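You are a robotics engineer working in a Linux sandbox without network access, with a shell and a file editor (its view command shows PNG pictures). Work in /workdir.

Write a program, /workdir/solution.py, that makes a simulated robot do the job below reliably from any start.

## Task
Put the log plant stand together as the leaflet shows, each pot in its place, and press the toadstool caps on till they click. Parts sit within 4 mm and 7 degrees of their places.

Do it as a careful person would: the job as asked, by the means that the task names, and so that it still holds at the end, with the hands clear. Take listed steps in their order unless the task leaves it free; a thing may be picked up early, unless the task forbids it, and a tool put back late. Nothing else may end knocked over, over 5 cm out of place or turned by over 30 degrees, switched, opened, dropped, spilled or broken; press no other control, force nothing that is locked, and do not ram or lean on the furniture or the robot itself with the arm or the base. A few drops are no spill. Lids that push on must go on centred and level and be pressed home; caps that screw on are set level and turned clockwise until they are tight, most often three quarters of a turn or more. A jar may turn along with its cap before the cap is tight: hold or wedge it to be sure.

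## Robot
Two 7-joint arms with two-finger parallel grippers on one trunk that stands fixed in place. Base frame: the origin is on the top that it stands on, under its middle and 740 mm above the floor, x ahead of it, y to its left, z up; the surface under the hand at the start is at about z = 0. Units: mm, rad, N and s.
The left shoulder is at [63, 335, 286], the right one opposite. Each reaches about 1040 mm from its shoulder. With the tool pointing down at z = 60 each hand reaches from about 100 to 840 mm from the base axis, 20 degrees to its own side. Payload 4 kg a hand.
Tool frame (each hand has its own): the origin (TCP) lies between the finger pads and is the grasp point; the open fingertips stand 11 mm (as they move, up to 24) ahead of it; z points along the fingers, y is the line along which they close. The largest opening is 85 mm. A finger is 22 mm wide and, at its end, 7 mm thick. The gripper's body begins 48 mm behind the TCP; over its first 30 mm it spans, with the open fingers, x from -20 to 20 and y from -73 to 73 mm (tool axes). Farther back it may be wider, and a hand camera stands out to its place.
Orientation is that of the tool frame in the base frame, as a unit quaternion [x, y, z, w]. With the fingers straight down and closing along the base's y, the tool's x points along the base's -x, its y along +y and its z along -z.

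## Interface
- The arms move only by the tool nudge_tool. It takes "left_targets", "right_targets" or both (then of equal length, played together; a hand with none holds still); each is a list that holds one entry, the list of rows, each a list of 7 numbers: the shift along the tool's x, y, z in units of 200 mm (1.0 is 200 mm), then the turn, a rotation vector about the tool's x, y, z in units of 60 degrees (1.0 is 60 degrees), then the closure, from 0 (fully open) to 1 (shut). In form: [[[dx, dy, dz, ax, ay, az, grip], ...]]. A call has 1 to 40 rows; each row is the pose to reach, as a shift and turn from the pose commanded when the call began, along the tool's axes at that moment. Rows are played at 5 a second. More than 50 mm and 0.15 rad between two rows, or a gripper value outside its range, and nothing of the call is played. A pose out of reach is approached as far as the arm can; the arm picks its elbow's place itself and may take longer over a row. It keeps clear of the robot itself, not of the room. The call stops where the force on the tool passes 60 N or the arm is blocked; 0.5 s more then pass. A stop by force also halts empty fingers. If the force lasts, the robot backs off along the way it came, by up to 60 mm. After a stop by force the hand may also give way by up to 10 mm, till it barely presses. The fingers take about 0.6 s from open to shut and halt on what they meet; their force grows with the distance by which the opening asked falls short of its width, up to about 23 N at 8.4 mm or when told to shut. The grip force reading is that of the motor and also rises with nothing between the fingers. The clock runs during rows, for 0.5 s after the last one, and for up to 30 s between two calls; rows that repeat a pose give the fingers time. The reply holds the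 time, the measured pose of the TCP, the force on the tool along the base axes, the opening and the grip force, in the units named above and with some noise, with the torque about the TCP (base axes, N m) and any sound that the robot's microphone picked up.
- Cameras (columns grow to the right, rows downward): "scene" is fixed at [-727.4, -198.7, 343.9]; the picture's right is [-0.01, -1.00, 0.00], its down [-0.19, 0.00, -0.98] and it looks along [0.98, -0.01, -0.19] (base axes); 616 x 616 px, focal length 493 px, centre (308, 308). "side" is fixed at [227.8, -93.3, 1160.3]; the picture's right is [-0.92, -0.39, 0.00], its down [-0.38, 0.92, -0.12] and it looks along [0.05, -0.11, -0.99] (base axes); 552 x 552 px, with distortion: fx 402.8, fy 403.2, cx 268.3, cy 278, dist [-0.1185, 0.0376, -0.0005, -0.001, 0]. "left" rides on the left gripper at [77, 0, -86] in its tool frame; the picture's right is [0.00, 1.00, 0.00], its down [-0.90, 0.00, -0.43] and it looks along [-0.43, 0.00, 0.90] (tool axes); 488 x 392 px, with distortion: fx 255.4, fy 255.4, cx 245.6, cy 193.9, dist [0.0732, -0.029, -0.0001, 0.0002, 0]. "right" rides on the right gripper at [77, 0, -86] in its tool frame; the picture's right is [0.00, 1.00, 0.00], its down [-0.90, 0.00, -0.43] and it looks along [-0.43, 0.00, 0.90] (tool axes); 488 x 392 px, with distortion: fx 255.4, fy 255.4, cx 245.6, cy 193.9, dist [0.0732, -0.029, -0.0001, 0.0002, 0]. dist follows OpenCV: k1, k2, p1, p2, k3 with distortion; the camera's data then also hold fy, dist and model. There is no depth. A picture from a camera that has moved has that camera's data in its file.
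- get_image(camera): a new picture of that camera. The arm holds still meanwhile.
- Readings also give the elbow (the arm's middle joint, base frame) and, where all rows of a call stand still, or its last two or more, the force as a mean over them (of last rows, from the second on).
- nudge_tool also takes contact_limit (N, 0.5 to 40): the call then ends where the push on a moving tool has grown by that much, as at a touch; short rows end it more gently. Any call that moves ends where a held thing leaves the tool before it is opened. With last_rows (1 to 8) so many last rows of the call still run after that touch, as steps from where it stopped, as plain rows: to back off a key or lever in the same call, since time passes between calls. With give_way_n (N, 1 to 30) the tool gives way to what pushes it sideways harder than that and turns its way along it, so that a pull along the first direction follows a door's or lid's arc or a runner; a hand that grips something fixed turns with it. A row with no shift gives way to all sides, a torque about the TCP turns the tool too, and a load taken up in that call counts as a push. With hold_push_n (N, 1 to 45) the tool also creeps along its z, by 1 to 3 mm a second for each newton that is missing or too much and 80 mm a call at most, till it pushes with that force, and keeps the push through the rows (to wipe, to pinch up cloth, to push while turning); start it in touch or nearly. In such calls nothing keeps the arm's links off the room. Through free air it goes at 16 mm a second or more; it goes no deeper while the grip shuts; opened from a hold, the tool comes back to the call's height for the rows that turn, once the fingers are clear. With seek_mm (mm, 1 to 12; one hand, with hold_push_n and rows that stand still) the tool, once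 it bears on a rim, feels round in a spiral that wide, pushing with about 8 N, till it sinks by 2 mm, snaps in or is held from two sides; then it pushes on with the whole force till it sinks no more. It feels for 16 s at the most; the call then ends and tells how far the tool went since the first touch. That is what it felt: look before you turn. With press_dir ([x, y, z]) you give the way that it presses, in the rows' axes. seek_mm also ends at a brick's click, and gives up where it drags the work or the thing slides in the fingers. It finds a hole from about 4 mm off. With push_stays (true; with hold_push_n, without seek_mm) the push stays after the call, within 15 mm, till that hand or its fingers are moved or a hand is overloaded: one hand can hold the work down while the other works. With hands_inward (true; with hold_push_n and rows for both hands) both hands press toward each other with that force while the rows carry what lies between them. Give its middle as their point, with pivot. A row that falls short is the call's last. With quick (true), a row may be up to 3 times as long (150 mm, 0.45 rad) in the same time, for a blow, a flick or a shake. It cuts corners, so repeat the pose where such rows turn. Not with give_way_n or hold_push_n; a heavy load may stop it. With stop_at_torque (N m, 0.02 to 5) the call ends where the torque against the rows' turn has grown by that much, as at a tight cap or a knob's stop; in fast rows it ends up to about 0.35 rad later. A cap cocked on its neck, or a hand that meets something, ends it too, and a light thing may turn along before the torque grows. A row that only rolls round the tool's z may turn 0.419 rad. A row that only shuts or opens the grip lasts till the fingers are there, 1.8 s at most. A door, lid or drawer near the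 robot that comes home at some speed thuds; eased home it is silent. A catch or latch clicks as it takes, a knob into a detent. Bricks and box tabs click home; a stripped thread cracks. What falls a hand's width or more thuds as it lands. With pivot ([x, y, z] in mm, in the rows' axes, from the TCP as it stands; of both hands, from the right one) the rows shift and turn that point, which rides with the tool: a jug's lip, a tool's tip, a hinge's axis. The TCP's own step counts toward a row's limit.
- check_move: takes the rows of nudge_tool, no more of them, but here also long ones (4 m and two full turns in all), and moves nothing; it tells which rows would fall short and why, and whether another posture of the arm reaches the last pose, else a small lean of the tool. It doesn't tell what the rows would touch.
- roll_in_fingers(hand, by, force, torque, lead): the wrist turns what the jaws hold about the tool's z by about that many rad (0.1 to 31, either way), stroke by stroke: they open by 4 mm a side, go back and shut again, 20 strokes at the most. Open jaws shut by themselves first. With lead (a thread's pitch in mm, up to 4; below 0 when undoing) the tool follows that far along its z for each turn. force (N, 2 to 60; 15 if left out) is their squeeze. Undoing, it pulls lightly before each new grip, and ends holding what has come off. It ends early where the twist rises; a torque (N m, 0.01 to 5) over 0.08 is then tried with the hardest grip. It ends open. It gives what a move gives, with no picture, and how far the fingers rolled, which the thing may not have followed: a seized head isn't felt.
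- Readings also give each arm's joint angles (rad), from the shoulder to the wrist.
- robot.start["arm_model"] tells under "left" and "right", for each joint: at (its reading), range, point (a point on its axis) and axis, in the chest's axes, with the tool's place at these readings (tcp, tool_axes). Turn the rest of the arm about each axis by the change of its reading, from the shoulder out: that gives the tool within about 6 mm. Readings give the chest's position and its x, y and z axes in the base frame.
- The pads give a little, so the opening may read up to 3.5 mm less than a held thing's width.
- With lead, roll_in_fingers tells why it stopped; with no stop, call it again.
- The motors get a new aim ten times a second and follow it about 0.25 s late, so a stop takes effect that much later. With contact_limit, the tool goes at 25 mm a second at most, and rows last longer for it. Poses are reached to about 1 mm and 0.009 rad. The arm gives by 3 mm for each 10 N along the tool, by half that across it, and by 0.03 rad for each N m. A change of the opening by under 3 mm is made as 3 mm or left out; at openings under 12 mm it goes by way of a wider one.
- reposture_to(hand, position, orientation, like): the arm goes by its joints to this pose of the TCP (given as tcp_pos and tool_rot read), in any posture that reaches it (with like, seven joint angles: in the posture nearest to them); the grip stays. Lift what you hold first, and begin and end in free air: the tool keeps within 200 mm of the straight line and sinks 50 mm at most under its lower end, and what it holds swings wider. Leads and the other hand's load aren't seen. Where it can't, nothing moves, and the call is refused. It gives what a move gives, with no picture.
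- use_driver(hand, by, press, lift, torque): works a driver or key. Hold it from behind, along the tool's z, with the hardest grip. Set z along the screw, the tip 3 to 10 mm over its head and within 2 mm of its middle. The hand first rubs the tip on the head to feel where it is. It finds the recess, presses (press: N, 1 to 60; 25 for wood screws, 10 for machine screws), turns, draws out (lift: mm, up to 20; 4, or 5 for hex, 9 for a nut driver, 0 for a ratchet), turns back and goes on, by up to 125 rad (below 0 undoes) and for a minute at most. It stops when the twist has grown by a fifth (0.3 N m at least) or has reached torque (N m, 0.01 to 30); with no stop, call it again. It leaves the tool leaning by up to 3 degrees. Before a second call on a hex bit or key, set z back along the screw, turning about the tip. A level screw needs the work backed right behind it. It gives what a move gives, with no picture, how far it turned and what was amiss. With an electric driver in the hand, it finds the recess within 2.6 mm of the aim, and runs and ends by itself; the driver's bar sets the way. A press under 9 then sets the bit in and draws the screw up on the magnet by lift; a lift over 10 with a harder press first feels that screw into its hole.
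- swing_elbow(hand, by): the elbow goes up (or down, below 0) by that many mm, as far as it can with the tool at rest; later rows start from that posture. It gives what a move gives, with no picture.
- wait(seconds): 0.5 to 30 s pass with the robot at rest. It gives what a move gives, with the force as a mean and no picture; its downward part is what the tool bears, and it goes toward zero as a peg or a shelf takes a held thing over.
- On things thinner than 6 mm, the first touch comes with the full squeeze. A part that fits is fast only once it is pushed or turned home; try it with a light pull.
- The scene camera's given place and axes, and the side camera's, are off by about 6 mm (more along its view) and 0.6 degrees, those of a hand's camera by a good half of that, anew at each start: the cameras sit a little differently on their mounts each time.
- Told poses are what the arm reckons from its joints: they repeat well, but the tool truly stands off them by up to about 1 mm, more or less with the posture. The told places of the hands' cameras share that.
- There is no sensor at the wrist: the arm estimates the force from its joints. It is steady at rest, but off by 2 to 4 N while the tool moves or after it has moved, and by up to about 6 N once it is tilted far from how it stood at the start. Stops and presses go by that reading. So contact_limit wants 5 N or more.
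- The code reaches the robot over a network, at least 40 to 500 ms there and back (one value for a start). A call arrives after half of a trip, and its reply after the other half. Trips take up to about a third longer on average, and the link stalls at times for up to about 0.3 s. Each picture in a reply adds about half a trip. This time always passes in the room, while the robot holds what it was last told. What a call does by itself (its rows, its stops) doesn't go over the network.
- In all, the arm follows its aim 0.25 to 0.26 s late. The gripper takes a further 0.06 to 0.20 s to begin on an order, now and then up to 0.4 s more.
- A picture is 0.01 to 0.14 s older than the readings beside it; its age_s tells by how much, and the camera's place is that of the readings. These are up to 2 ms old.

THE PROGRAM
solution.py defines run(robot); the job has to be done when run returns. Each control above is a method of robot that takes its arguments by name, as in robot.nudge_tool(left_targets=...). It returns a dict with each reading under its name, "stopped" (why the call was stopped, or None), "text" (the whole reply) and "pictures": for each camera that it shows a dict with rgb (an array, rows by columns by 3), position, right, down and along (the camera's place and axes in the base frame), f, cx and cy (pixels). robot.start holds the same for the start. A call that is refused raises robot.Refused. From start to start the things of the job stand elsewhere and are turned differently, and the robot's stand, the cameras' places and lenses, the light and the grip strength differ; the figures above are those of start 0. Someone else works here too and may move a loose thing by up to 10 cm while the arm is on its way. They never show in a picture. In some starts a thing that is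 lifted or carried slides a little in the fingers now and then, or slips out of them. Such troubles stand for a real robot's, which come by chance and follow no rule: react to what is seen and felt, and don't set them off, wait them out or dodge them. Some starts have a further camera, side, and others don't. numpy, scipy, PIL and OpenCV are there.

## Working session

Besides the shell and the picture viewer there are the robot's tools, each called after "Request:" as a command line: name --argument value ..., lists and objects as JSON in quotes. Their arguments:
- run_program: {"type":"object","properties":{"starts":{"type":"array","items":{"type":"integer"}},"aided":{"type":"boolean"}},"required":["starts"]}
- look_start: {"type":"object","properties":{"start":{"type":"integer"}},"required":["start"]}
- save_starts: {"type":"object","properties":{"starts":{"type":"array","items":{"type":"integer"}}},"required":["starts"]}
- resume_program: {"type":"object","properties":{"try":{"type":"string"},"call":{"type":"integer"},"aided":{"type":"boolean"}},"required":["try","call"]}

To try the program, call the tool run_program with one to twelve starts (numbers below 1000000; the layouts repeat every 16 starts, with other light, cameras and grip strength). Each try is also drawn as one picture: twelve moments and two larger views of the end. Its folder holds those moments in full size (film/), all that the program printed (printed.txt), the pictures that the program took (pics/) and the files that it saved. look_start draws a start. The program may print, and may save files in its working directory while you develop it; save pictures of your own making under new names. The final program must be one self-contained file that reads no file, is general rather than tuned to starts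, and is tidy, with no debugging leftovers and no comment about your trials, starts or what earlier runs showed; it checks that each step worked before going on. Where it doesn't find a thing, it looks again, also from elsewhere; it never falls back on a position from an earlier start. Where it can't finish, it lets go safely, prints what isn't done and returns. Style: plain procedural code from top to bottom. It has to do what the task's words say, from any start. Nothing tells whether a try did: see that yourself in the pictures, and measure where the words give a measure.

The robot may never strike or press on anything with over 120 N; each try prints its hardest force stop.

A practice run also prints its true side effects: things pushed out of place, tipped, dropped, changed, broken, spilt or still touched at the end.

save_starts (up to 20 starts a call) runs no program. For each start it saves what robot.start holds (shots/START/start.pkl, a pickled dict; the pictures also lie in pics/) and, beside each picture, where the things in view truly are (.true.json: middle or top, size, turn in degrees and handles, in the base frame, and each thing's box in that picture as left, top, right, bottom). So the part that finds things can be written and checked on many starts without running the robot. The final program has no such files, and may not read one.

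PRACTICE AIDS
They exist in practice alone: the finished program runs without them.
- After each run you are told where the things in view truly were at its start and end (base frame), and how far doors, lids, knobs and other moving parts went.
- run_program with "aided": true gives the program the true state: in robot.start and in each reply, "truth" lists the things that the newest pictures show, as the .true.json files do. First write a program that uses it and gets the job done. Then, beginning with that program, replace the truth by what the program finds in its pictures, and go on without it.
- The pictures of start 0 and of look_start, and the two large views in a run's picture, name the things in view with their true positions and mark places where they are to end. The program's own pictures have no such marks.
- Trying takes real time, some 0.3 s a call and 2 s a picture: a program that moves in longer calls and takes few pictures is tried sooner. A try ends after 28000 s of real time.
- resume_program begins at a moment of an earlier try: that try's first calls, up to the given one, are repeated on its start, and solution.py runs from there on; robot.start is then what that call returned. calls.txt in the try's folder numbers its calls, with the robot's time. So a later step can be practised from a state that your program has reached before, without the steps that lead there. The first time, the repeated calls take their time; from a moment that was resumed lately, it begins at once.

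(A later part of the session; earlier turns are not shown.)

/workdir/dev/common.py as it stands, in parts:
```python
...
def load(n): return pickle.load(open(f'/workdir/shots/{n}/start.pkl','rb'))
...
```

```bash
cd /workdir && cat src/p1_arm.py src/p2_move.py
```

```text
# ---------------------------------------------------------------- the arms' kinematics

def make_arm(start, hand):
    model = start["arm_model"][hand]
    origin, chest = np.array(start["chest position"]), np.array(start["chest axes"]).T
    axes = unit(np.array(model["axis"]) @ chest.T)
    cross = np.array([np.cross(np.eye(3), a) for a in axes])
    arm = SimpleNamespace(
        hand=hand, at=np.array(model["at"]), low=np.array(model["range"])[:, 0], high=np.array(model["range"])[:, 1],
        points=np.array(model["point"]) @ chest.T + origin, axes=axes, cross=cross, cross2=cross @ cross,
        tcp=chest @ model["tcp"] + origin, tool=Rotation.from_matrix(chest @ np.array(model["tool_axes"]).T).as_matrix(),
        closure=0.0, gap=85.0, held=None, mount=np.zeros(6))
    tcp, tool, points, axes = (a[0] for a in forward(arm, np.zeros(7)))
    arm.signs = np.sign([axes[j, 1 if j % 2 else 2] for j in range(7)])
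    arm.stretched = tool
    arm.shoulder = np.array([*points[0, :2], points[1, 2]])
    arm.lengths = np.diff([points[1, 2], points[3, 2], points[5, 2], tcp[2]])
    return arm


def forward(arm, q):
    """For each row of joint angles: the TCP, the tool's axes, and a point on each joint and its axis."""
    turn = np.atleast_2d(q) - arm.at
    n = len(turn)
    rot, shift = np.tile(np.eye(3), (n, 1, 1)), np.zeros((n, 3))
    points, axes = np.empty((n, 7, 3)), np.empty((n, 7, 3))
    for j in range(7):
        points[:, j], axes[:, j] = rot @ arm.points[j] + shift, rot @ arm.axes[j]
        angle = turn[:, j, None, None]
        rot = rot @ (np.eye(3) + np.sin(angle) * arm.cross[j] + (1 - np.cos(angle)) * arm.cross2[j])
        shift = points[:, j] - rot @ arm.points[j]
    return rot @ arm.tcp + shift, rot @ arm.tool, points, axes


def follow(arm, q, position, tool, rounds=4):
    """The joint angles with which the arm gets from q to a pose nearby, and whether it gets there."""
    q = np.array(np.atleast_2d(q), float)
    for _ in range(rounds):
        tcp, rot, points, axes = forward(arm, q)
        miss = np.hstack([(position - tcp) / 300, Rotation.from_matrix(tool @ rot.transpose(0, 2, 1)).as_rotvec()])
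        jac = np.concatenate([np.cross(axes, tcp[:, None] - points) / 300, axes], 2)
        step = (jac @ np.linalg.solve(jac.transpose(0, 2, 1) @ jac + 1e-4 * np.eye(6), miss[..., None]))[..., 0]
        q += step / np.maximum(1, np.abs(step).max(1, keepdims=True) / 0.4)
    return q, np.linalg.norm(miss, axis=1) < 0.003


def joint_room(arm, q):
    return np.minimum(q - arm.low, arm.high - q).min(-1)


def postures(arm, positions, tools, swivels=np.radians([0, -20, 20, -40, 40, -62, 62])):
    """Postures for these poses, with the elbow swung to several places; gives them and their poses' numbers."""
    upper, fore, hand = arm.lengths
    which = np.repeat(np.arange(len(positions)), len(swivels))
    swivel = np.tile(swivels, len(positions))[:, None]
    line = positions[which] - hand * tools[which, :, 2] - arm.shoulder
    span = np.linalg.norm(line, axis=1, keepdims=True)
    near = (span[:, 0] > 235) & (span[:, 0] < upper + fore - 8)
    which, swivel, line, span = which[near], swivel[near], unit(line[near]), span[near]
    if not len(which):
        return np.zeros((0, 7)), which
    above = unit(UP - line * line[:, 2:])
    along = (upper ** 2 - fore ** 2 + span ** 2) / (2 * span)
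    elbow = along * line + np.sqrt(upper ** 2 - along ** 2) * (np.cos(swivel) * above + np.sin(swivel) * np.cross(line, above))
    z, onward = unit(elbow), unit(line * span - elbow)
    bend = arm.signs[3] * np.arccos(np.sum(z * onward, 1))
    y = arm.signs[3] * unit(np.cross(z, onward))
    upper_axes = np.stack([np.cross(y, z), y, z], -1)
    fore_axes = upper_axes @ Rotation.from_rotvec(np.outer(bend, [0, 1, 0])).as_matrix()
    wrist_axes = fore_axes.transpose(0, 2, 1) @ tools[which] @ arm.stretched.T
    q = np.column_stack([zyz_angles(upper_axes), bend, zyz_angles(wrist_axes)])
    for j in (0, 4):
        twin = q.copy()
        twin[:, j:j + 3] = twin[:, j:j + 3] * [1, -1, 1] + [np.pi, 0, np.pi]
        q, which = np.vstack([q, twin]), np.tile(which, 2)
    q, reached = follow(arm, q * arm.signs, positions[which], tools[which], 5)
    q = (q + np.pi) % (2 * np.pi) - np.pi
    good = reached & (joint_room(arm, q) > 0.06)
    return q[good], which[good]


def zyz_angles(rot):
    return np.column_stack([np.arctan2(rot[:, 1, 2], rot[:, 0, 2]), np.arccos(np.clip(rot[:, 2, 2], -1, 1)),
                            np.arctan2(rot[:, 2, 1], -rot[:, 2, 0])])


# ---------------------------------------------------------------- clearances

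def hand_balls(gap, held=None):
    """Balls (x, y, z, radius, in the tool's frame) that fill the hand and what it holds."""
    tip, y = tip_ahead(gap), gap / 2
    side = [(x, y + 3.5, tip - back, 4) for x in (-7, 0, 7) for back in (4, 12)]
    side += [(x, y + 7, tip - back, 7) for x in (-5, 5) for back in (22, 34)]
    for x in (-5, 5):
        side += [(x, y + 17, tip - 52, 16), (x, y / 2 + 36, tip / 2 - 69, 16), (x, 46 + y / 4, -86, 16)]
    side += [(0, 14, -71, 23), (58, 28, -152, 21)]
    balls = side + [(x, -y, z, r) for x, y, z, r in side]
    balls += [(0, 0, -105, 42), (0, 0, -137, 42), (0, 0, -175, 45), (0, 0, -215, 45),
              (85, 0, -97, 21), (52, 0, -108, 13), (62, 0, -152, 21)]
    if held is not None:
        shape = SHAPES[held.kind]
        size = min(shape["radius"], shape["height"] / 2)
        ring = [np.zeros(3)] if size == shape["radius"] else circle(held.axis, shape["radius"] - size, 8)
        for z in np.linspace(size, shape["height"] - size, int(shape["height"] / size)):
            balls += [(*(held.foot + z * held.axis + out), size) for out in ring]
    return np.array(balls, float)


def circle(axis, radius, count):
    a = unit(np.cross(axis, [1.0, 0.0, 0.0] if abs(axis[0]) < 0.7 else [0.0, 1.0, 0.0]))
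    angles = np.arange(count)[:, None] * 2 * np.pi / count
    return radius * (np.cos(angles) * a + np.sin(angles) * np.cross(axis, a))


def link_balls(points):
    """Centres and radii of the balls that fill an arm from its shoulder to its wrist."""
    shoulder, elbow, wrist, flange = points[:, 1], points[:, 3], points[:, 5], points[:, 6]
    centres = [shoulder + t * (elbow - shoulder) for t in np.linspace(0, 1, 8)]
    centres += [elbow + t * (wrist - elbow) for t in np.linspace(0, 1, 7)[1:]] + [wrist + 0.3 * (flange - wrist)]
    return np.stack(centres, 1), np.array([72, 66, 56, 52, 52, 56, 66, 72, 66, 54, 48, 48, 58, 64, 56.0])


def to_cylinder(points, foot, axis, radius, height):
    offset = points - foot
    along = offset @ axis
    out = np.sqrt(np.maximum(np.sum(offset * offset, -1) - along ** 2, 0)) - radius
    over = np.maximum(along - height, -along)
    return np.hypot(np.maximum(out, 0), np.maximum(over, 0)) + np.minimum(np.maximum(out, over), 0)


def to_box(points, low, high):
    out = np.maximum(np.array(low) - points, points - np.array(high))
    return np.linalg.norm(np.maximum(out, 0), axis=-1) + np.minimum(out.max(-1), 0)


def to_mast(points):
    return np.minimum.reduce([
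        to_cylinder(points, np.zeros(3), UP, 50, 72), to_box(points, (-122, -30, 70), (74, 30, 97)),
        to_cylinder(points, np.array([-5.0, 0, 95]), unit(np.array([-0.25, 0, 1])), 19, 800),
        to_box(points, (-270, -70, 810), (-110, 70, 970))])


def to_leaflet(job, points):
    x, y, z = np.moveaxis(in_frame(job.leaflet, points), -1, 0)
    return np.hypot(np.maximum(np.abs(x) - 211, 0), np.maximum(np.maximum(0.574 * z - 0.819 * (y + 98), z - 267), -1e-9))


def to_slab(job, points):
    x, y, z = np.moveaxis(in_frame(job.slab, points), -1, 0)
    out = (np.hypot(x / 121, y / 92) - 1) * 92
    return np.hypot(np.maximum(out, 0), np.maximum(z - SLAB_TOP, 0)) + np.minimum(np.maximum(out, z - SLAB_TOP), 0)


def to_room(job, points):
    """How far these points are from the wall, the leaflet and the mast."""
    wall = -in_frame(job.wall, points)[..., 1]
    return np.minimum.reduce([wall, to_leaflet(job, points), to_mast(points)])


def to_work(job, points, but=()):
    """How far these points are from the table top and from the things that stand on it."""
    gap = points[..., 2] - job.unseen_height
    low = points[..., 2] < 290
    near = points[low]
    gaps = [gap[low]]
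    if job.slab is not None and not any(b is job.slab for b in but):
        gaps.append(to_slab(job, near))
        for peg in PEGS.values():
            gaps.append(to_cylinder(near, on_table(job.slab, peg, SLAB_TOP), UP, 6, 15))
    for part in job.parts:
        if part.foot is not None and not any(part is b for b in but):
            shape = SHAPES[part.kind]
            gaps.append(to_cylinder(near, part.foot, part.axis, shape["radius"], shape["height"]))
    gap[low] = np.minimum.reduce(gaps)
    return gap


def hand_clearance(job, positions, tools, balls, but=(), table=True):
    """The least distance between the hand and its surroundings at each of these poses."""
    centres = positions[:, None] + balls[:, :3] @ tools.transpose(0, 2, 1)
    work = to_work(job, centres, but)
    if not table:
        work = np.where(work < centres[..., 2] - job.unseen_height, work, np.inf)
    robot = np.minimum.reduce([to_cylinder(centres, arm.shoulder * [1, 1, 0], UP, 52, 290) for arm in job.arms.values()])
    return (np.minimum(work, np.minimum(robot, to_room(job, centres)) - BODY_MARGIN) - balls[:, 3]).min(1)


BODY_MARGIN = 6


def arm_balls(arm, q, balls):
    """Centres and radii of the links' balls, followed by those of the hand's larger balls."""
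    tcp, tool, points, _ = forward(arm, q)
    links, radii = link_balls(points)
    big = balls[balls[:, 3] > 9]
    return np.concatenate([links, tcp[:, None] + big[:, :3] @ tool.transpose(0, 2, 1)], 1), np.append(radii, big[:, 3])


def arms_apart(arm, q, balls, other):
    return ball_gap(*arm_balls(arm, q, balls), *arm_balls(other, other.q, hand_balls(other.gap, other.held)))


def arm_clearance(job, arm, q, balls, alone=False):
    """The least distance of the arm's links from the room, and of arm and hand from the rest of the robot.

    With alone, the other arm counts only up to its shoulder, as it can make way."""
    centres, radii = arm_balls(arm, q, balls)
    links = centres[:, :15]
    room = (np.minimum(to_room(job, links), links[..., 2] - 130) - radii[:15]).min(1) - 12
    own = ball_gap(centres[:, 13:], radii[13:], centres[:, :4], radii[:4]) - BODY_MARGIN
    other = job.arms[HANDS[arm.hand == "left"]]
    if alone:
        across = ball_gap(centres, radii, other.shoulder + [[[0, 0, 0], [0, 0, 120], [0, 0, 240]]], np.array([85, 85, 70]))
    else:
        across = arms_apart(arm, q, balls, other)
    return np.minimum.reduce([room, own, across - 20])


def ball_gap(centres, radii, others, other_radii):
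    square = np.sum(centres ** 2, -1)[..., None] + np.sum(others ** 2, -1)[:, None] - 2 * centres @ others.transpose(0, 2, 1)
    return (np.sqrt(np.maximum(square, 0)) - radii[:, None] - other_radii).min((1, 2))


def clearance(job, arm, q, balls, alone=False):
    tcp, tool, _, _ = forward(arm, q)
    return np.minimum(hand_clearance(job, tcp, tool, balls), arm_clearance(job, arm, q, balls, alone))


# ---------------------------------------------------------------- moving

class Setback(Exception):
    """A step did not go as planned; the text says how."""


def take_readings(job, reply):
    for hand, arm in job.arms.items():
        arm.q = np.array(reply[hand + "_joint angles"])
        arm.position = np.array(reply[hand + "_tcp_pos"])
        arm.rot = Rotation.from_quat(reply[hand + "_tool_rot"]).as_matrix()
        arm.force = np.array(reply[hand + "_ft_force"])
        arm.gap = reply[hand + "_finger_gap"]
    return reply


def rows_to(arm, position, tool, closure, step=40.0):
    shift = arm.aim_rot.T @ (position - arm.aim)
    turn = Rotation.from_matrix(arm.aim_rot.T @ tool).as_rotvec()
    count = int(min(40, np.ceil(max(1, np.linalg.norm(shift) / step, np.linalg.norm(turn) / 0.12))))
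    return [[*map(float, np.append(shift / 200, turn / np.radians(60)) * k / count), closure] for k in range(1, count + 1)]


def slide(job, arm, position=None, tool=None, closure=None, step=40.0, dwell=0, **options):
    """Moves the tool in a straight line. With options the robot may end it elsewhere."""
    position = arm.aim if position is None else position
    tool = arm.aim_rot if tool is None else tool
    arm.closure = arm.closure if closure is None else float(closure)
    rows = rows_to(arm, position, tool, arm.closure, step)
    rows += [rows[-1]] * min(dwell, 40 - len(rows))
    reply = take_readings(job, job.robot.nudge_tool(**{arm.hand + "_targets": [rows]}, **options))
    ended_elsewhere = reply["stopped"] or "out of reach" in reply["text"] or "hold_push_n" in options
    arm.aim, arm.aim_rot = (arm.position, arm.rot) if ended_elsewhere else (position, tool)
    return reply


def closure_for(gap):
    return float(np.clip(1 - gap / 85, 0, 1))


def find_path(job, arm, goal):
    """Postures from the present one to the goal, between which the arm can go straight by its joints."""
    balls = hand_balls(arm.gap, arm.held)
    ends = np.array([arm.q, goal])
    end_gaps = np.minimum(clearance(job, arm, ends, balls), TRAVEL_MARGIN)
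    least_down = min(0.72, *(-forward(arm, ends)[1][:, 2, 2] - 0.05))

    def free(q):
        from_ends = np.abs(q[:, None] - ends).max(-1)
        needed = np.minimum((end_gaps - 3 + 50 * from_ends).min(1), TRAVEL_MARGIN)
        return (clearance(job, arm, q, balls) >= needed) & (-forward(arm, q)[1][:, 2, 2] >= least_down)

    def way_free(a, b):
        q = a + np.linspace(0, 1, 3 + int(np.abs(b - a).sum() / 0.06))[:, None] * (b - a)
        return free(q[2::4]).all() and free(q).all()

    if way_free(*ends):
        return [goal]
    tcp, tool, _, _ = forward(arm, ends)
    lifted, nodes = ends, [ends]
    for lift in (40, 80, 130, 190):
        lifted, reached = follow(arm, lifted, tcp + lift * UP, tool)
        nodes.append(lifted[reached])
    for spread in (0.2, 0.45, 0.8):
        high = np.vstack(nodes[:5])
        a, b = high[job.random.integers(len(high), size=(2, 250))]
        nodes.append(a + job.random.random((250, 1)) * (b - a) + job.random.normal(0, spread, (250, 7)))
        nodes[-1] = nodes[-1][joint_room(arm, nodes[-1]) > 0.1]
        nodes[-1] = nodes[-1][free(nodes[-1])][:50]
        q = np.vstack([ends] + [n[(joint_room(arm, n) > 0.05) & free(n)] for n in nodes[1:] if len(n)])
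        length = np.linalg.norm((q[:, None] - q) * JOINT_WEIGHTS, axis=-1)
        length = length ** 1.15 + 0.15
        checked = set()
        for _ in range(250):
            total, before = dijkstra(length, indices=0, return_predecessors=True)
            if not np.isfinite(total[1]):
                break
            path = [1]
            while path[-1] != 0:
                path.append(before[path[-1]])
            for i, j in zip(path, path[1:]):
                if (i, j) not in checked and not way_free(q[i], q[j]):
                    length[i, j] = length[j, i] = 0
                    break
                checked.add((i, j))
            else:
                return list(q[path[-2::-1]])
    return None


TRAVEL_MARGIN = 22
JOINT_WEIGHTS = np.array([1, 1.2, 0.8, 1, 0.6, 0.7, 0.4])


def travel(job, arm, goal):
    """Takes the arm to a posture, clear of the room, the work and the other arm."""
    path = find_path(job, arm, goal)
    if path is None:
        raise Setback("no free way for the %s arm" % arm.hand)
    last = arm.q
    for corner in path:
        for t in np.linspace(0, 1, 2 + int(np.abs(corner - last).max() / 0.7))[1:]:
            q = last + t * (corner - last)
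            tcp, tool = (a[0] for a in forward(arm, q)[:2])
            try:
                reply = job.robot.reposture_to(hand=arm.hand, position=tcp.tolist(), like=q.tolist(),
                                               orientation=Rotation.from_matrix(tool).as_quat().tolist())
            except job.robot.Refused as refusal:
                raise Setback("the %s arm can't go there: %s" % (arm.hand, refusal))
            take_readings(job, reply)
            arm.aim, arm.aim_rot = (arm.position, arm.rot) if reply["stopped"] else (tcp, tool)
            if reply["stopped"]:
                raise Setback(reply["stopped"])
        last = corner


def joint_distance(a, b):
    return np.linalg.norm((a - b) * JOINT_WEIGHTS, axis=-1)


def make_way(job, arm, busy_postures):
    """Moves the idle arm aside if it would hamper the other in these postures."""
    idle = job.arms[HANDS[arm.hand == "left"]]
    balls = hand_balls(85)
    side, yaw, reach, height = (a.ravel() for a in np.meshgrid(
        np.radians(np.arange(0, 360, 20)), np.radians([0, 90, 180, 270]), [250, 350], [400]))
    positions = idle.shoulder * [1, 1, 0] + np.column_stack([reach * np.cos(side), reach * np.sin(side), height])
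    q = np.vstack([idle.q, postures(idle, positions, tool_down(side + yaw, 0 * yaw), np.radians([0, -30, 30]))[0]])
    q = q[np.argsort(joint_distance(q, idle.q))][:700]
    now = arm.q
    gaps = np.full(len(q), np.inf)
    for arm.q in busy_postures:
        gaps = np.minimum(gaps, arms_apart(idle, q, balls, arm))
    arm.q = now
    if gaps[0] > 70:
        return
    good = (clearance(job, idle, q, balls) > TRAVEL_MARGIN) & (joint_room(idle, q) > 0.25)
    cost = joint_distance(q, idle.q) - np.minimum(gaps, 160) / 40
    travel_to_any(job, idle, q[good][np.argsort(cost[good])])


def travel_to_any(job, arm, goals):
    """Goes to the first of these postures that the arm can get to."""
    setback = Setback("no posture for the %s arm" % arm.hand)
    for goal in goals[:4]:
        try:
            return travel(job, arm, goal)
        except Setback as failure:
            setback = failure
            if arm.held is not None and not is_holding(arm):
                break
    raise setback


def is_holding(arm):
    return abs(arm.gap - SHAPES[arm.held.kind]["width"]) < 6


def look_from(job, arm, eyes, tools):
    """Brings the hand's camera to the handiest of these places, with the tool turned accordingly."""
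    q, _ = postures(arm, eyes - tools @ CAMERA_AT, tools)
    q = q[np.argsort(joint_distance(q, arm.q))][:400]
    if not len(q):
        raise Setback("the %s camera can't get there" % arm.hand)
    gaps = clearance(job, arm, q, hand_balls(arm.gap, arm.held), alone=True)
    cost = joint_distance(q, arm.q) + 3 * np.maximum(0.3 - joint_room(arm, q), 0) - np.minimum(gaps, 40) / 40
    q = q[gaps > 15][np.argsort(cost[gaps > 15])]
    if len(q):
        make_way(job, arm, q[:1])
    travel_to_any(job, arm, q)


CAMERA_AT = np.array([77.0, 0.0, -86.0])
```

```bash
cd /workdir && cat src/p4_plan.py dev/aid.py dev/e5.py dev/common.py dev/world.py
```

```text
# ---------------------------------------------------------------- choosing grips

YAWS = np.radians(np.arange(0, 360, 15))
TILTS = np.radians([0, 15, -15, 30, -30])


def open_gap(kind):
    return SHAPES[kind]["width"] + 18


def grip_positions(part, tools):
    """Where the TCP stands when the fingers, turned like this, hold the part."""
    shape = SHAPES[part.kind]
    lean = np.sqrt(np.maximum(1 - tools[:, 2, 2:] ** 2, 0))
    pinch = part.foot + (shape["grip"] + 6 + 9 * lean) * UP
    return pinch - (tip_ahead(shape["width"]) - 6) * tools[:, :, 2]


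def approaches(job, arm, positions, tools, balls, held_balls, but):
    """Ways straight down to these poses: each has the posture at its top, its pose, its height and a cost."""
    gaps = np.min([hand_clearance(job, positions + h * UP, tools, balls, but, table=False) for h in (0, 15, 35, 60, 90)], 0)
    lifts = np.zeros(len(positions))
    for lift in (90, 125, 165, 210):
        going_on = (lifts == 0) & (gaps > 0)
        if going_on.any():
            top = hand_clearance(job, positions[going_on] + lift * UP, tools[going_on], held_balls, but, table=False)
            gaps[going_on] = np.minimum(gaps[going_on], top)
            lifts[going_on] = np.where((top > 18) | (lift == 210), lift, 0)
    usable = np.flatnonzero(gaps > 0)
    tops, which = postures(arm, positions[usable] + lifts[usable, None] * UP, tools[usable])
    which = usable[which]
    q, gap, room = tops, gaps[which], joint_room(arm, tops)
    for share in (1, 0.66, 0.33, -0.05):
        if not len(q):
            break
        q, reached = follow(arm, q, positions[which] + share * lifts[which, None] * UP, tools[which], 3)
        room = np.minimum(room, joint_room(arm, q))
        gap = np.minimum(gap, arm_clearance(job, arm, q, balls, alone=True))
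        good = reached & (room > 0.07) & (gap > 0) & (np.abs(q[:, 3]) > 0.3)
        q, tops, which, gap, room = q[good], tops[good], which[good], gap[good], room[good]
    cost = 6 * np.exp(-gap / 7) + 10 * np.maximum(0.3 - room, 0) + lifts[which] / 150
    return SimpleNamespace(tops=tops, bottoms=q, positions=positions[which], tools=tools[which], lifts=lifts[which], cost=cost)


def in_hand(part, position, tool):
    return SimpleNamespace(kind=part.kind, foot=(part.foot - position) @ tool, axis=part.axis @ tool)


def ways_to_set(job, arm, held, foot, but):
    """Ways to stand the held part upright with its foot at this place."""
    upright = Rotation.align_vectors([UP], [tool_down(0.0) @ held.axis])[0].as_matrix() @ tool_down(0.0)
    tools = about_z(YAWS) @ upright
    width = SHAPES[held.kind]["width"]
    return approaches(job, arm, foot - tools @ held.foot, tools, hand_balls(open_gap(held.kind)), hand_balls(width, held), but)


def plan_carry(job, part, foot, under):
    """The best grips by which one hand can take the part and stand it at foot, the best first."""
    plans = []
    for tilt in TILTS:
        for arm in job.arms.values():
            tools = tool_down(YAWS, np.full(len(YAWS), tilt))
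            positions = grip_positions(part, tools)
            held = in_hand(part, positions[0], tools[0])
            take = approaches(job, arm, positions, tools, hand_balls(open_gap(part.kind)),
                              hand_balls(SHAPES[part.kind]["width"], held), [part])
            if not len(take.cost):
                continue
            put = ways_to_set(job, arm, held, foot, under + [part])
            if not len(put.cost):
                continue
            onward = (joint_distance(take.tops[:, None], put.tops) + put.cost).min(1)
            cost = take.cost + 0.6 * joint_distance(take.tops, arm.q) + onward + 4 * abs(tilt)
            for i in np.argsort(cost)[:3]:
                plans.append(SimpleNamespace(cost=cost[i], arm=arm, top=take.tops[i], bottom=take.bottoms[i],
                                             tool=take.tools[i], lift=take.lifts[i], tilt=tilt))
        if plans and min(p.cost for p in plans) < 4.5 and tilt <= 0:
            break
    return sorted(plans, key=lambda p: p.cost)

import pickle,time
KIND={'toadstool stalk':'stalk','toadstool cap':'cap','log saucer':'saucer'}
LOG=[]
class Spy:
    def __init__(s,robot): s.r=robot; s.start=robot.start; s.Refused=robot.Refused; s.last=robot.start; s.truth=robot.start.get('truth'); s.n=0
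    def __getattr__(s,name):
        f=getattr(s.r,name)
        def call(**kw):
            s.n+=1
            try: r=f(**kw)
            except s.Refused as e:
                print('REFUSED',s.n,name,e); raise
            if r.get('truth'): s.truth=r['truth']
            if 'time_s' in r:
                s.last=r
                h=kw.get('hand') or ('left' if 'left_targets' in kw else 'right')
                extra=[l for l in r['text'].split('\n') if not l.startswith(('time_s','left_','right_','chest','left joints','right joints'))]
                opt={k:v for k,v in kw.items() if k not in('left_targets','right_targets','hand','position','orientation','like')}
                dq=np.abs(np.array(kw['like'])-r[h+'_joint angles']).max().round(2) if 'like' in kw else ''
                print(' ',s.n,name[:5],h[0],r['time_s'],r[h+'_tcp_pos'],'F',r[h+'_ft_force'],'T',r[h+'_wrist_torque'],'gap',r[h+'_finger_gap'],r[h+'_finger_force'],dq,opt or '',extra or '')
            elif name=='check_move': print(' ',s.n,'check',r['text'])
            return r
        return call
def aided_job(robot):
    robot=Spy(robot); s=robot.start
    job=SimpleNamespace(robot=robot,arms={h:make_arm(s,h) for h in HANDS},parts=[],unseen_height=0,random=np.random.default_rng(0))
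    take_readings(job,s)
    for a in job.arms.values(): a.aim,a.aim_rot=a.position,a.rot
    for t in s['truth']:
        c=t['centre']; k=KIND.get(t['name'],t['name'])
        if k=='plant stand leaflet':
            job.leaflet=np.array([c[0],c[1],np.radians(t['yaw'])]); a=np.radians(-45 if abs(t['yaw']+45)<10 else -90)
            job.wall=np.array([c[0]-120*np.sin(a),c[1]+120*np.cos(a),a])
        elif 'slab' in k: job.slab=np.array([c[0],c[1],np.radians(t['yaw'])])
        elif k in SHAPES: job.parts.append(SimpleNamespace(kind=k,foot=np.array([c[0],c[1],0.]),axis=UP.copy(),place=None))
    return job
def snap(job,cam,tag=''):
    r=job.robot.get_image(camera=cam); p=r['pictures'][cam]
    LOG.append(dict(pic=p,cam=cam,tag=tag,read={k:v for k,v in job.robot.last.items() if k not in('pictures','truth','arm_model')},truth=r.get('truth')))
    pickle.dump(LOG,open('log.pkl','wb'))
    return r
def refresh(job,cam,tag):
    r=snap(job,cam,tag)
    for t in r['truth']:
        k=KIND.get(t['name'],t['name']); c=np.array(t['centre'])
        if 'slab' in k: job.slab=np.array([c[0],c[1],np.radians(t['yaw'])])
        elif k in SHAPES:
            p=min([p for p in job.parts if p.kind==k],key=lambda p:np.linalg.norm(p.foot[:2]-c[:2]) if p.foot is not None else 30)
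            if p.foot is not None and p.place is None and np.linalg.norm(p.foot[:2]-c[:2])>1: print('MOVED',k,p.foot,c); p.foot=np.array([c[0],c[1],0])
    return r['truth']
def run(robot):
    job=aided_job(robot)
    for n,(kind,peg,z) in enumerate(STEPS):
        t0=time.time()
        under=[p for p in job.parts if p.place==peg]+[job.slab]
        best=None
        for part in [p for p in job.parts if p.kind==kind and p.place is None]:
            pl=plan_carry(job,part,on_table(job.slab,PEGS[peg],z),under)
            if pl and (best is None or pl[0].cost<best[0].cost): best=(pl[0],part)
        plan,part=best; arm=plan.arm
        print('STEP',kind,peg,arm.hand,np.degrees(plan.tilt).round(),plan.cost.round(1),round(time.time()-t0,1))
        make_way(job,arm,[plan.top,plan.bottom]); travel(job,arm,plan.top)
        slide(job,arm,closure=closure_for(open_gap(kind)))
        refresh(job,arm.hand,kind+' hover')
        pos=grip_positions(part,plan.tool[None])[0]
        slide(job,arm,pos+plan.lift*UP); slide(job,arm,pos+15*UP); slide(job,arm,pos,step=10)
        refresh(job,arm.hand,kind+' open')
        if np.linalg.norm(grip_positions(part,plan.tool[None])[0]-pos)>2:
            slide(job,arm,pos+plan.lift*UP); pos=grip_positions(part,plan.tool[None])[0]; slide(job,arm,pos+plan.lift*UP); slide(job,arm,pos)
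        slide(job,arm,closure=1)
        arm.held=in_hand(part,arm.position,arm.rot); part.foot=None
        slide(job,arm,pos+plan.lift*UP)
        dest=on_table(job.slab,PEGS[peg],z)
        put=ways_to_set(job,arm,arm.held,dest,under); i=np.argmin(put.cost+joint_distance(put.tops,arm.q))
        make_way(job,arm,[put.tops[i],put.bottoms[i]]); travel(job,arm,put.tops[i])
        T=refresh(job,arm.hand,kind+' held')
        if not is_holding(arm): print('LOST'); break
        print('in hand truly',[(((np.array(t['centre'])-arm.position)@arm.rot).round(1),t['tilt']) for t in T if KIND.get(t['name'],t['name'])==kind and t['centre'][2]>70 and np.linalg.norm(t['centre']-arm.position)<90],'planned',(arm.held.foot+arm.held.axis*SHAPES[kind]['height']/2).round(1))
        tool=put.tools[i]; pos=on_table(job.slab,PEGS[peg],z)-tool@arm.held.foot
        depth={'stalk':16,'cap':8,'saucer':9}.get(kind,16 if 'log' in kind else 8)
        slide(job,arm,pos+(depth+6)*UP,tool); refresh(job,arm.hand,kind+' over')
        slide(job,arm,pos-6*UP,step=4,contact_limit=6)
        print('first touch above seat',(arm.position-pos).round(1))
        dirn=(-UP@arm.aim_rot).tolist()
        if (arm.position-pos)[2]>3 or kind=='cap':
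            slide(job,arm,dwell=10,hold_push_n=20 if kind=='cap' else 10,seek_mm=4,press_dir=dirn)
            print('after seek',(arm.position-pos).round(1))
        refresh(job,arm.hand,kind+' seated')
        slide(job,arm,closure=closure_for(open_gap(kind)),dwell=2)
        arm.held=None; part.foot=on_table(job.slab,PEGS[peg],z); part.place=peg
        slide(job,arm,pos+put.lifts[i]*UP,tool)
        T=refresh(job,arm.hand,kind+' after')
        print('RESULT',kind,part.foot.round(1),[(t['centre'],t['tilt'],t['foot_top_z']) for t in T if KIND.get(t['name'],t['name'])==kind and np.linalg.norm(t['centre'][:2]-part.foot[:2])<30],job.slab)
    print('\n'*3000)
import pickle,json,glob,numpy as np,cv2,sys
sys.path.insert(0,'/workdir/dev'); sys.path.insert(0,'/workdir')
from mont import sheet
def load(n): return pickle.load(open(f'/workdir/shots/{n}/start.pkl','rb'))
def truth(n):
    T={}
    for f in glob.glob(f'/workdir/shots/{n}/pics/*.true.json'):
        for t in json.load(open(f))['things']:
            T[(t['name'],tuple(t['centre']))]=t
    return list(T.values())
def proj(p,P):
    P=np.asarray(P,float); d=P-np.asarray(p['position'])
    x=d@np.asarray(p['right']); y=d@np.asarray(p['down']); z=d@np.asarray(p['along'])
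    x=x/z;y=y/z
    if p.get('dist') is not None:
        k1,k2,p1,p2,k3=p['dist']; r2=x*x+y*y; s=1+k1*r2+k2*r2*r2+k3*r2**3
        x,y=x*s+2*p1*x*y+p2*(r2+2*x*x),y*s+p1*(r2+2*y*y)+2*p2*x*y
    return np.stack([p['f']*x+p['cx'],p.get('fy',p['f'])*y+p['cy']],-1)
import sys; sys.path.insert(0,'/workdir/dev')
from common import *
import glob,types
def build(files=None):
    src=''.join(open(f).read() for f in sorted(files or glob.glob('/workdir/src/p*.py')))
    m=types.ModuleType('S'); open('/tmp/S_build.py','w').write(src); exec(compile(src,'/tmp/S_build.py','exec'),m.__dict__); return m
KIND={'toadstool stalk':'stalk','toadstool cap':'cap','log saucer':'saucer'}
def true_job(S,n):
    s=load(n); T=truth(n); NS=types.SimpleNamespace
    job=NS(arms={h:S.make_arm(s,h) for h in S.HANDS},parts=[],unseen_height=0)
    for h,a in job.arms.items(): a.q=np.array(s[h+'_joint angles'])
    for t in T:
        c=t['centre']; k=KIND.get(t['name'],t['name'])
        if 'leaflet' in k:
            job.leaflet=np.array([c[0],c[1],np.radians(t['yaw'])]); a=np.radians(-45 if abs(t['yaw']+45)<10 else -90)
            job.wall=np.array([c[0]-120*np.sin(a),c[1]+120*np.cos(a),a])
        elif 'slab' in k: job.slab=np.array([c[0],c[1],np.radians(t['yaw'])])
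        elif k in S.SHAPES: job.parts.append(NS(kind=k,foot=np.array([c[0],c[1],0.]),axis=S.UP.copy(),place=None))
    return job
```

View /workdir/start0/pics/000_scene.png

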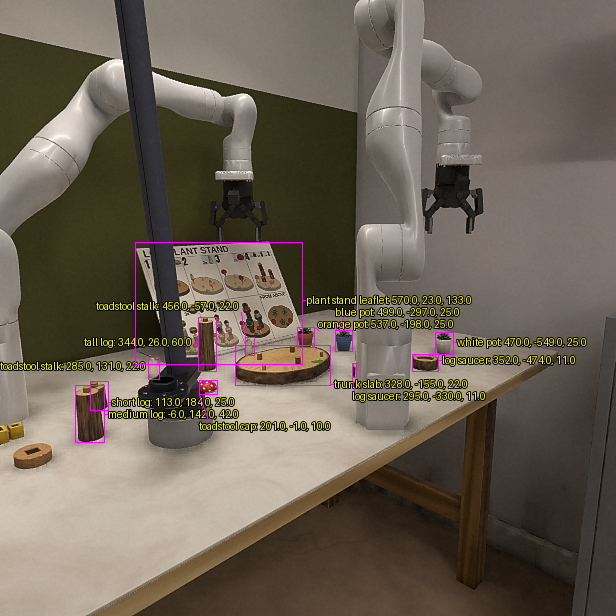

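View /workdir/start0/pics/000_side.png

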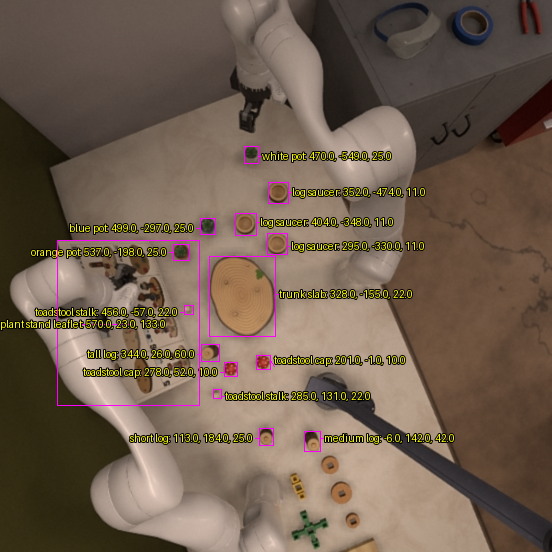

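```bash
cd /workdir && cat dev/mont.py && ls runs/007_start2 runs/007_start2/* | head -80 && cat runs/007_start2/printed.txt | head -90 | cut -c1-260; python3 -c "
import json;print(json.dumps(json.load(open('shots/0/pics/000_side.true.json')))[:3000])"
```

```text
import pickle,sys,numpy as np,cv2
def sheet(ims,cols,fn):
    h=max(i.shape[0] for i in ims); w=max(i.shape[1] for i in ims)
    rows=(len(ims)+cols-1)//cols
    S=np.zeros((rows*h,cols*w,3),np.uint8)
    for k,i in enumerate(ims):
        if i.ndim==2: i=np.dstack([i]*3)
        S[k//cols*h:k//cols*h+i.shape[0],k%cols*w:k%cols*w+i.shape[1]]=i
    cv2.imwrite(fn,S[...,::-1])
if __name__=='__main__':
    for cam in ['scene','side']:
        ims=[]
        for n in range(16):
            s=pickle.load(open(f'shots/{n}/start.pkl','rb'))
            if cam in s['pictures']:
                im=s['pictures'][cam]['rgb'].copy()
                cv2.putText(im,str(n),(10,30),0,1,(255,255,0),2)
                ims.append(im)
        for k in range(0,len(ims),6): sheet(ims[k:k+6],3,f'view/{cam}_{k//6}.png')
runs/007_start2/calls.txt
runs/007_start2/film.png
runs/007_start2/log.pkl
runs/007_start2/printed.txt
runs/007_start2/solution.py

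runs/007_start2:
calls.txt
film
film.png
log.pkl
pics
printed.txt
solution.py

runs/007_start2/film:
00_0s.png
01_5s.png
02_12s.png
03_18s.png
04_24s.png
05_29s.png
06_29s.png
07_40s.png
08_46s.png
09_53s.png
10_59s.png
11_61s.png

runs/007_start2/pics:
000_left.json
000_left.png
000_right.json
000_right.png
000_scene.json
000_scene.png
000_side.json
000_side.png
005_left.json
005_left.png
009_left.json
009_left.png
014_left.json
014_left.png
016_left.json
016_left.png
018_left.json
018_left.png
022_left.json
022_left.png
025_left.json
025_left.png
030_left.json
030_left.png
036_left.json
036_left.png
038_left.json
038_left.png
042_left.json
042_left.png
045_left.json
045_left.png
054_left.json
054_left.png
058_left.json
058_left.png
STEP stalk left left 0.0 2.2 0.5
  1 repos l 2.4 [417.8, -47.8, 198.6] F [-1.1, 1.2, 1.1] T [-0.04, -0.29, 0.09] gap 85.1 0.0 0.03  
  2 repos l 4.2 [450.7, -69.6, 117.0] F [-0.5, 0.8, -0.1] T [-0.05, 0.04, 0.17] gap 85.1 0.0 0.05  
  3 nudge l 5.3 [450.8, -69.6, 116.9] F [-0.4, 0.8, -0.1] T [-0.04, 0.04, 0.16] gap 38.4 0.1   
  5 nudge l 6.2 [450.8, -69.6, 116.9] F [-0.5, 0.6, 0.0] T [-0.04, 0.03, 0.17] gap 38.4 0.1   
  6 nudge l 7.1 [451.0, -70.2, 41.8] F [0.0, 1.9, -0.2] T [-0.3, -0.01, 0.13] gap 38.4 0.1   
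  7 nudge l 8.1 [450.7, -69.9, 26.7] F [-0.8, 1.8, 0.6] T [-0.3, -0.21, 0.11] gap 38.4 0.1   
  9 nudge l 9.1 [450.7, -69.8, 26.6] F [-0.9, 1.8, 0.7] T [-0.29, -0.23, 0.11] gap 21.3 32.2   
  10 nudge l 10.2 [450.7, -70.0, 117.1] F [0.2, 0.2, -2.4] T [0.0, 0.01, 0.14] gap 21.3 31.7   
  11 repos l 12.1 [219.2, -112.7, 144.2] F [1.0, 1.4, -2.0] T [-0.04, 0.11, 0.1] gap 21.3 31.9 0.05  
in hand truly [(array([ 0.3, -0.2,  4.2]), 0)] planned [-0.1 -0.4  4.6]
  13 nudge l 13.1 [220.0, -113.2, 75.4] F [0.3, 1.2, -0.7] T [-0.13, 0.09, 0.11] gap 21.3 31.6   
  15 nudge l 15.2 [218.5, -112.9, 53.6] F [0.3, 1.1, 1.3] T [-0.13, 0.07, 0.18] gap 21.3 32.2  {'contact_limit': 6} ["stopped in row 7 (left hand): the force on the tool changed by as much as was asked; the commanded pose now lies on the row's line, as far alo
first touch above seat [-1.2  0.1  0. ]
  17 nudge l 16.6 [219.6, -113.2, 53.5] F [0.4, 0.8, 0.2] T [-0.09, -0.03, -0.11] gap 38.0 0.0   
  18 nudge l 17.9 [220.3, -112.9, 144.0] F [-0.1, 0.1, -1.5] T [0.19, -0.09, -0.07] gap 38.0 0.0   
RESULT stalk [ 219.8 -113.4   27. ] [([218.0, -113.0, 49.0], 0, [27.0, 71.0])] [ 299.         -151.           -0.73303829]
STEP stalk right left 0.0 3.7 0.3
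  20 repos l 21.1 [183.2, 40.2, 117.1] F [0.0, -0.1, -0.4] T [-0.13, 0.06, 0.07] gap 38.0 0.1 0.04  
  21 nudge l 21.8 [183.2, 40.0, 117.0] F [0.0, -0.1, -0.4] T [-0.13, 0.05, 0.07] gap 38.0 0.0   
  23 nudge l 22.7 [183.2, 40.0, 117.0] F [0.0, 0.0, -0.4] T [-0.14, 0.04, 0.08] gap 38.0 0.0   
  24 nudge l 23.6 [183.0, 40.4, 41.4] F [0.5, 1.2, 0.0] T [-0.32, -0.05, 0.1] gap 38.0 0.1   
  25 nudge l 24.6 [182.9, 40.0, 26.8] F [-0.6, 1.0, 0.7] T [-0.16, -0.26, 0.14] gap 38.0 0.0   
  27 nudge l 25.8 [183.0, 39.9, 26.7] F [-0.5, 1.1, 0.8] T [-0.18, -0.24, 0.13] gap 20.9 32.6   
  28 nudge l 26.9 [182.6, 39.9, 117.9] F [0.2, 0.7, -1.7] T [-0.06, 0.03, -0.05] gap 20.9 31.8   
  29 repos l 29.3 [260.9, -116.1, 134.0] F [-1.3, 1.7, -0.8] T [-0.28, -0.32, -0.1] gap 20.9 31.8 0.01  
  30 repos l 31.5 [324.8, -232.5, 143.5] F [-0.9, 1.8, -1.3] T [-0.2, -0.2, 0.07] gap 20.9 32.3 0.02  
in hand truly [(array([-0.5,  0.1,  4.5]), 0)] planned [-0.1  0.1  4.7]
  32 nudge l 32.5 [325.1, -232.2, 76.2] F [-0.4, 1.4, 0.0] T [-0.26, -0.09, 0.02] gap 20.9 31.8   
  34 nudge l 34.1 [325.0, -231.9, 65.6] F [0.0, 2.4, 1.6] T [-0.28, -0.06, 0.13] gap 20.9 31.8  {'contact_limit': 6} ["stopped in row 5 (left hand): the force on the tool changed by as much as was asked; the commanded pose now lies on the row's line, as far al
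first touch above seat [ 0.5  0.  11.9]
  35 nudge l 39.7 [321.5, -230.2, 53.6] F [-1.2, 1.2, 0.6] T [0.1, -0.11, -0.12] gap 20.9 31.9  {'hold_push_n': 10, 'seek_mm': 4, 'press_dir': [0.0009990410007227532, -0.0017338066265048181, 0.9999979979138263]} ['the left tool went since the first touch: [-3.
after seek [-3.   1.7 -0.1]
  37 nudge l 41.3 [321.5, -230.3, 53.6] F [-1.1, 0.9, 0.1] T [0.1, -0.1, -0.11] gap 38.0 0.0   
  38 nudge l 42.5 [324.8, -232.4, 143.6] F [-0.2, 1.4, -0.6] T [-0.27, -0.09, 0.14] gap 38.0 0.0   
RESULT stalk [ 324.5 -231.8   27. ] [([321.0, -231.0, 49.0], 0, [27.0, 71.0])] [ 299.         -151.           -0.73303829]
STEP cap left left -15.0 3.4 0.6
  40 repos r 44.0 [400.4, -443.3, 293.7] F [-0.6, 0.0, -0.3] T [0.01, -0.01, -0.02] gap 85.1 0.0 0.0  
  41 repos l 46.3 [270.4, -228.5, 135.3] F [-0.4, 2.0, -0.4] T [-0.34, -0.13, 0.07] gap 38.0 0.1 0.03  
  42 repos l 48.5 [217.8, -220.0, 127.3] F [1.1, 1.2, -0.9] T [-0.03, 0.06, 0.14] gap 38.0 0.1 0.01  
  43 repos l 50.8 [167.2, -206.1, 122.0] F [1.1, 1.6, -1.2] T [-0.32, 0.19, 0.13] gap 38.0 0.0 0.02  
  44 repos l 53.0 [120.6, -187.5, 117.6] F [1.0, 0.8, 0.4] T [-0.19, 0.08, -0.04] gap 38.0 0.0 0.01  
  45 nudge l 54.0 [120.8, -187.8, 117.1] F [0.8, 1.3, 0.2] T [-0.06, 0.1, -0.11] gap 55.9 0.0   
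  47 nudge l 54.8 [120.8, -187.8, 117.1] F [0.8, 1.4, 0.2] T [-0.07, 0.1, -0.12] gap 55.9 0.1   
  48 nudge l 55.8 [120.3, -187.8, 42.0] F [0.3, 1.7, -1.6] T [-0.31, 0.05, 0.15] gap 55.9 0.1   
  49 nudge l 56.8 [120.3, -188.1, 27.0] F [-0.1, 2.3, 1.5] T [-0.48, -0.12, 0.05] gap 55.9 0.0   
  51 nudge l 58.5 [120.3, -188.0, 27.0] F [-0.2, 2.3, 1.7] T [-0.48, -0.12, 0.06] gap 38.0 32.0   
  52 nudge l 59.6 [120.1, -187.4, 117.4] F [1.8, 2.0, -1.9] T [-0.33, 0.25, 0.0] gap 38.0 31.6   
  53 repos l 61.0 [192.5, -145.1, 158.2] F [2.7, 2.0, 1.1] T [-0.33, 0.1, 0.24] gap 0.0 25.3 0.09  ['stopped (left hand): the held thing left the tool; the commanded pose is now the measured one']
Traceback (most recent call last):
  File "solution.py", line 633, in run
    make_way(job,arm,[put.tops[i],put.bottoms[i]]); travel(job,arm,put.tops[i])
                                                    ~~~~~~^^^^^^^^^^^^^^^^^^^^^
  File "solution.py", line 416, in travel
    raise Setback(reply["stopped"])
<run_path>.Setback: stopped (left hand): the held thing left the tool; the commanded pose is now the measured one
{"time_s": 0.0, "things": [{"name": "trunk slab", "centre": [328.0, -155.0, 22.0], "size": [236.0, 177.0, 43.0], "yaw": -45.0, "tilt": 0, "foot_top_z": [0.0, 43.0], "box": [209, 256, 275, 336]}, {"name": "tall log", "centre": [344.0, 26.0, 60.0], "size": [37.0, 35.0, 119.0], "yaw": -74.0, "tilt": 0, "foot_top_z": [0.0, 119.0], "box": [201, 344, 219, 361]}, {"name": "log saucer", "centre": [295.0, -330.0, 11.0], "size": [58.0, 58.0, 22.0], "yaw": -110.0, "tilt": 0, "foot_top_z": [0.0, 22.0], "box": [267, 233, 287, 254]}, {"name": "orange pot", "centre": [537.0, -198.0, 25.0], "size": [44.0, 44.0, 50.0], "yaw": 21.0, "tilt": 0, "foot_top_z": [0.0, 50.0], "box": [173, 244, 189, 260]},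 {"name": "medium log", "centre": [-6.0, 142.0, 42.0], "size": [37.0, 35.0, 84.0], "yaw": 146.0, "tilt": 0, "foot_top_z": [0.0, 84.0], "box": [304, 431, 320, 451]}, {"name": "log saucer", "centre": [404.0, -348.0, 11.0], "size": [58.0, 58.0, 22.0], "yaw": -45.0, "tilt": 0, "foot_top_z": [0.0, 22.0], "box": [235, 213, 256, 235]}, {"name": "white pot", "centre": [470.0, -549.0, 25.0], "size": [44.0, 44.0, 50.0], "yaw": 44.0, "tilt": 0, "foot_top_z": [0.0, 50.0], "box": [244, 146, 258, 163]}, {"name": "short log", "centre": [113.0, 184.0, 25.0], "size": [37.0, 35.0, 49.0], "yaw": -134.0, "tilt": 0, "foot_top_z": [0.0, 49.0], "box": [259, 428, 273, 445]}, {"name": "log saucer", "centre": [352.0, -474.0, 11.0], "size": [58.0, 58.0, 22.0], "yaw": -14.0, "tilt": 0, "foot_top_z": [0.0, 22.0], "box": [268, 182, 288, 203]}, {"name": "blue pot", "centre": [499.0, -297.0, 25.0], "size": [44.0, 44.0, 50.0], "yaw": -47.0, "tilt": 0, "foot_top_z": [0.0, 50.0], "box": [200, 218, 215, 234]}, {"name": "toadstool stalk", "centre": [285.0, 131.0, 22.0], "size": [22.0, 21.0, 44.0], "yaw": 140.0, "tilt": 0, "foot_top_z": [0.0, 44.0], "box": [213, 389, 221, 398]}, {"name": "toadstool stalk", "centre": [456.0, -57.0, 22.0], "size": [22.0, 21.0, 44.0], "yaw": 43.0, "tilt": 0, "foot_top_z": [0.0, 44.0], "box": [184, 305, 193, 314]}, {"name": "toadstool cap", "centre": [278.0, 52.0, 10.0], "size": [39.0, 37.0, 20.0], "yaw": 56.0, "tilt": 0, "foot_top_z": [0.0, 20.0], "box": [224, 362, 237, 376]}, {"name": "toadstool cap", "centre": [201.0, -1.0, 10.0], "size": [39.0, 37.0, 20.0], "yaw": -153.0, "tilt": 0, "foot_top_z": [0.0, 20.0], "box": [256, 355, 270, 369]}, {"name": "plant stand leaflet", "centre": [570.0, 23.0, 133.0], "size": [420.0, 193.0, 265.0], "yaw": -45.0, "tilt": 0, "foot_top_z": [0.0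, 265.0], "box": [57, 240, 199, 405]}]}
```

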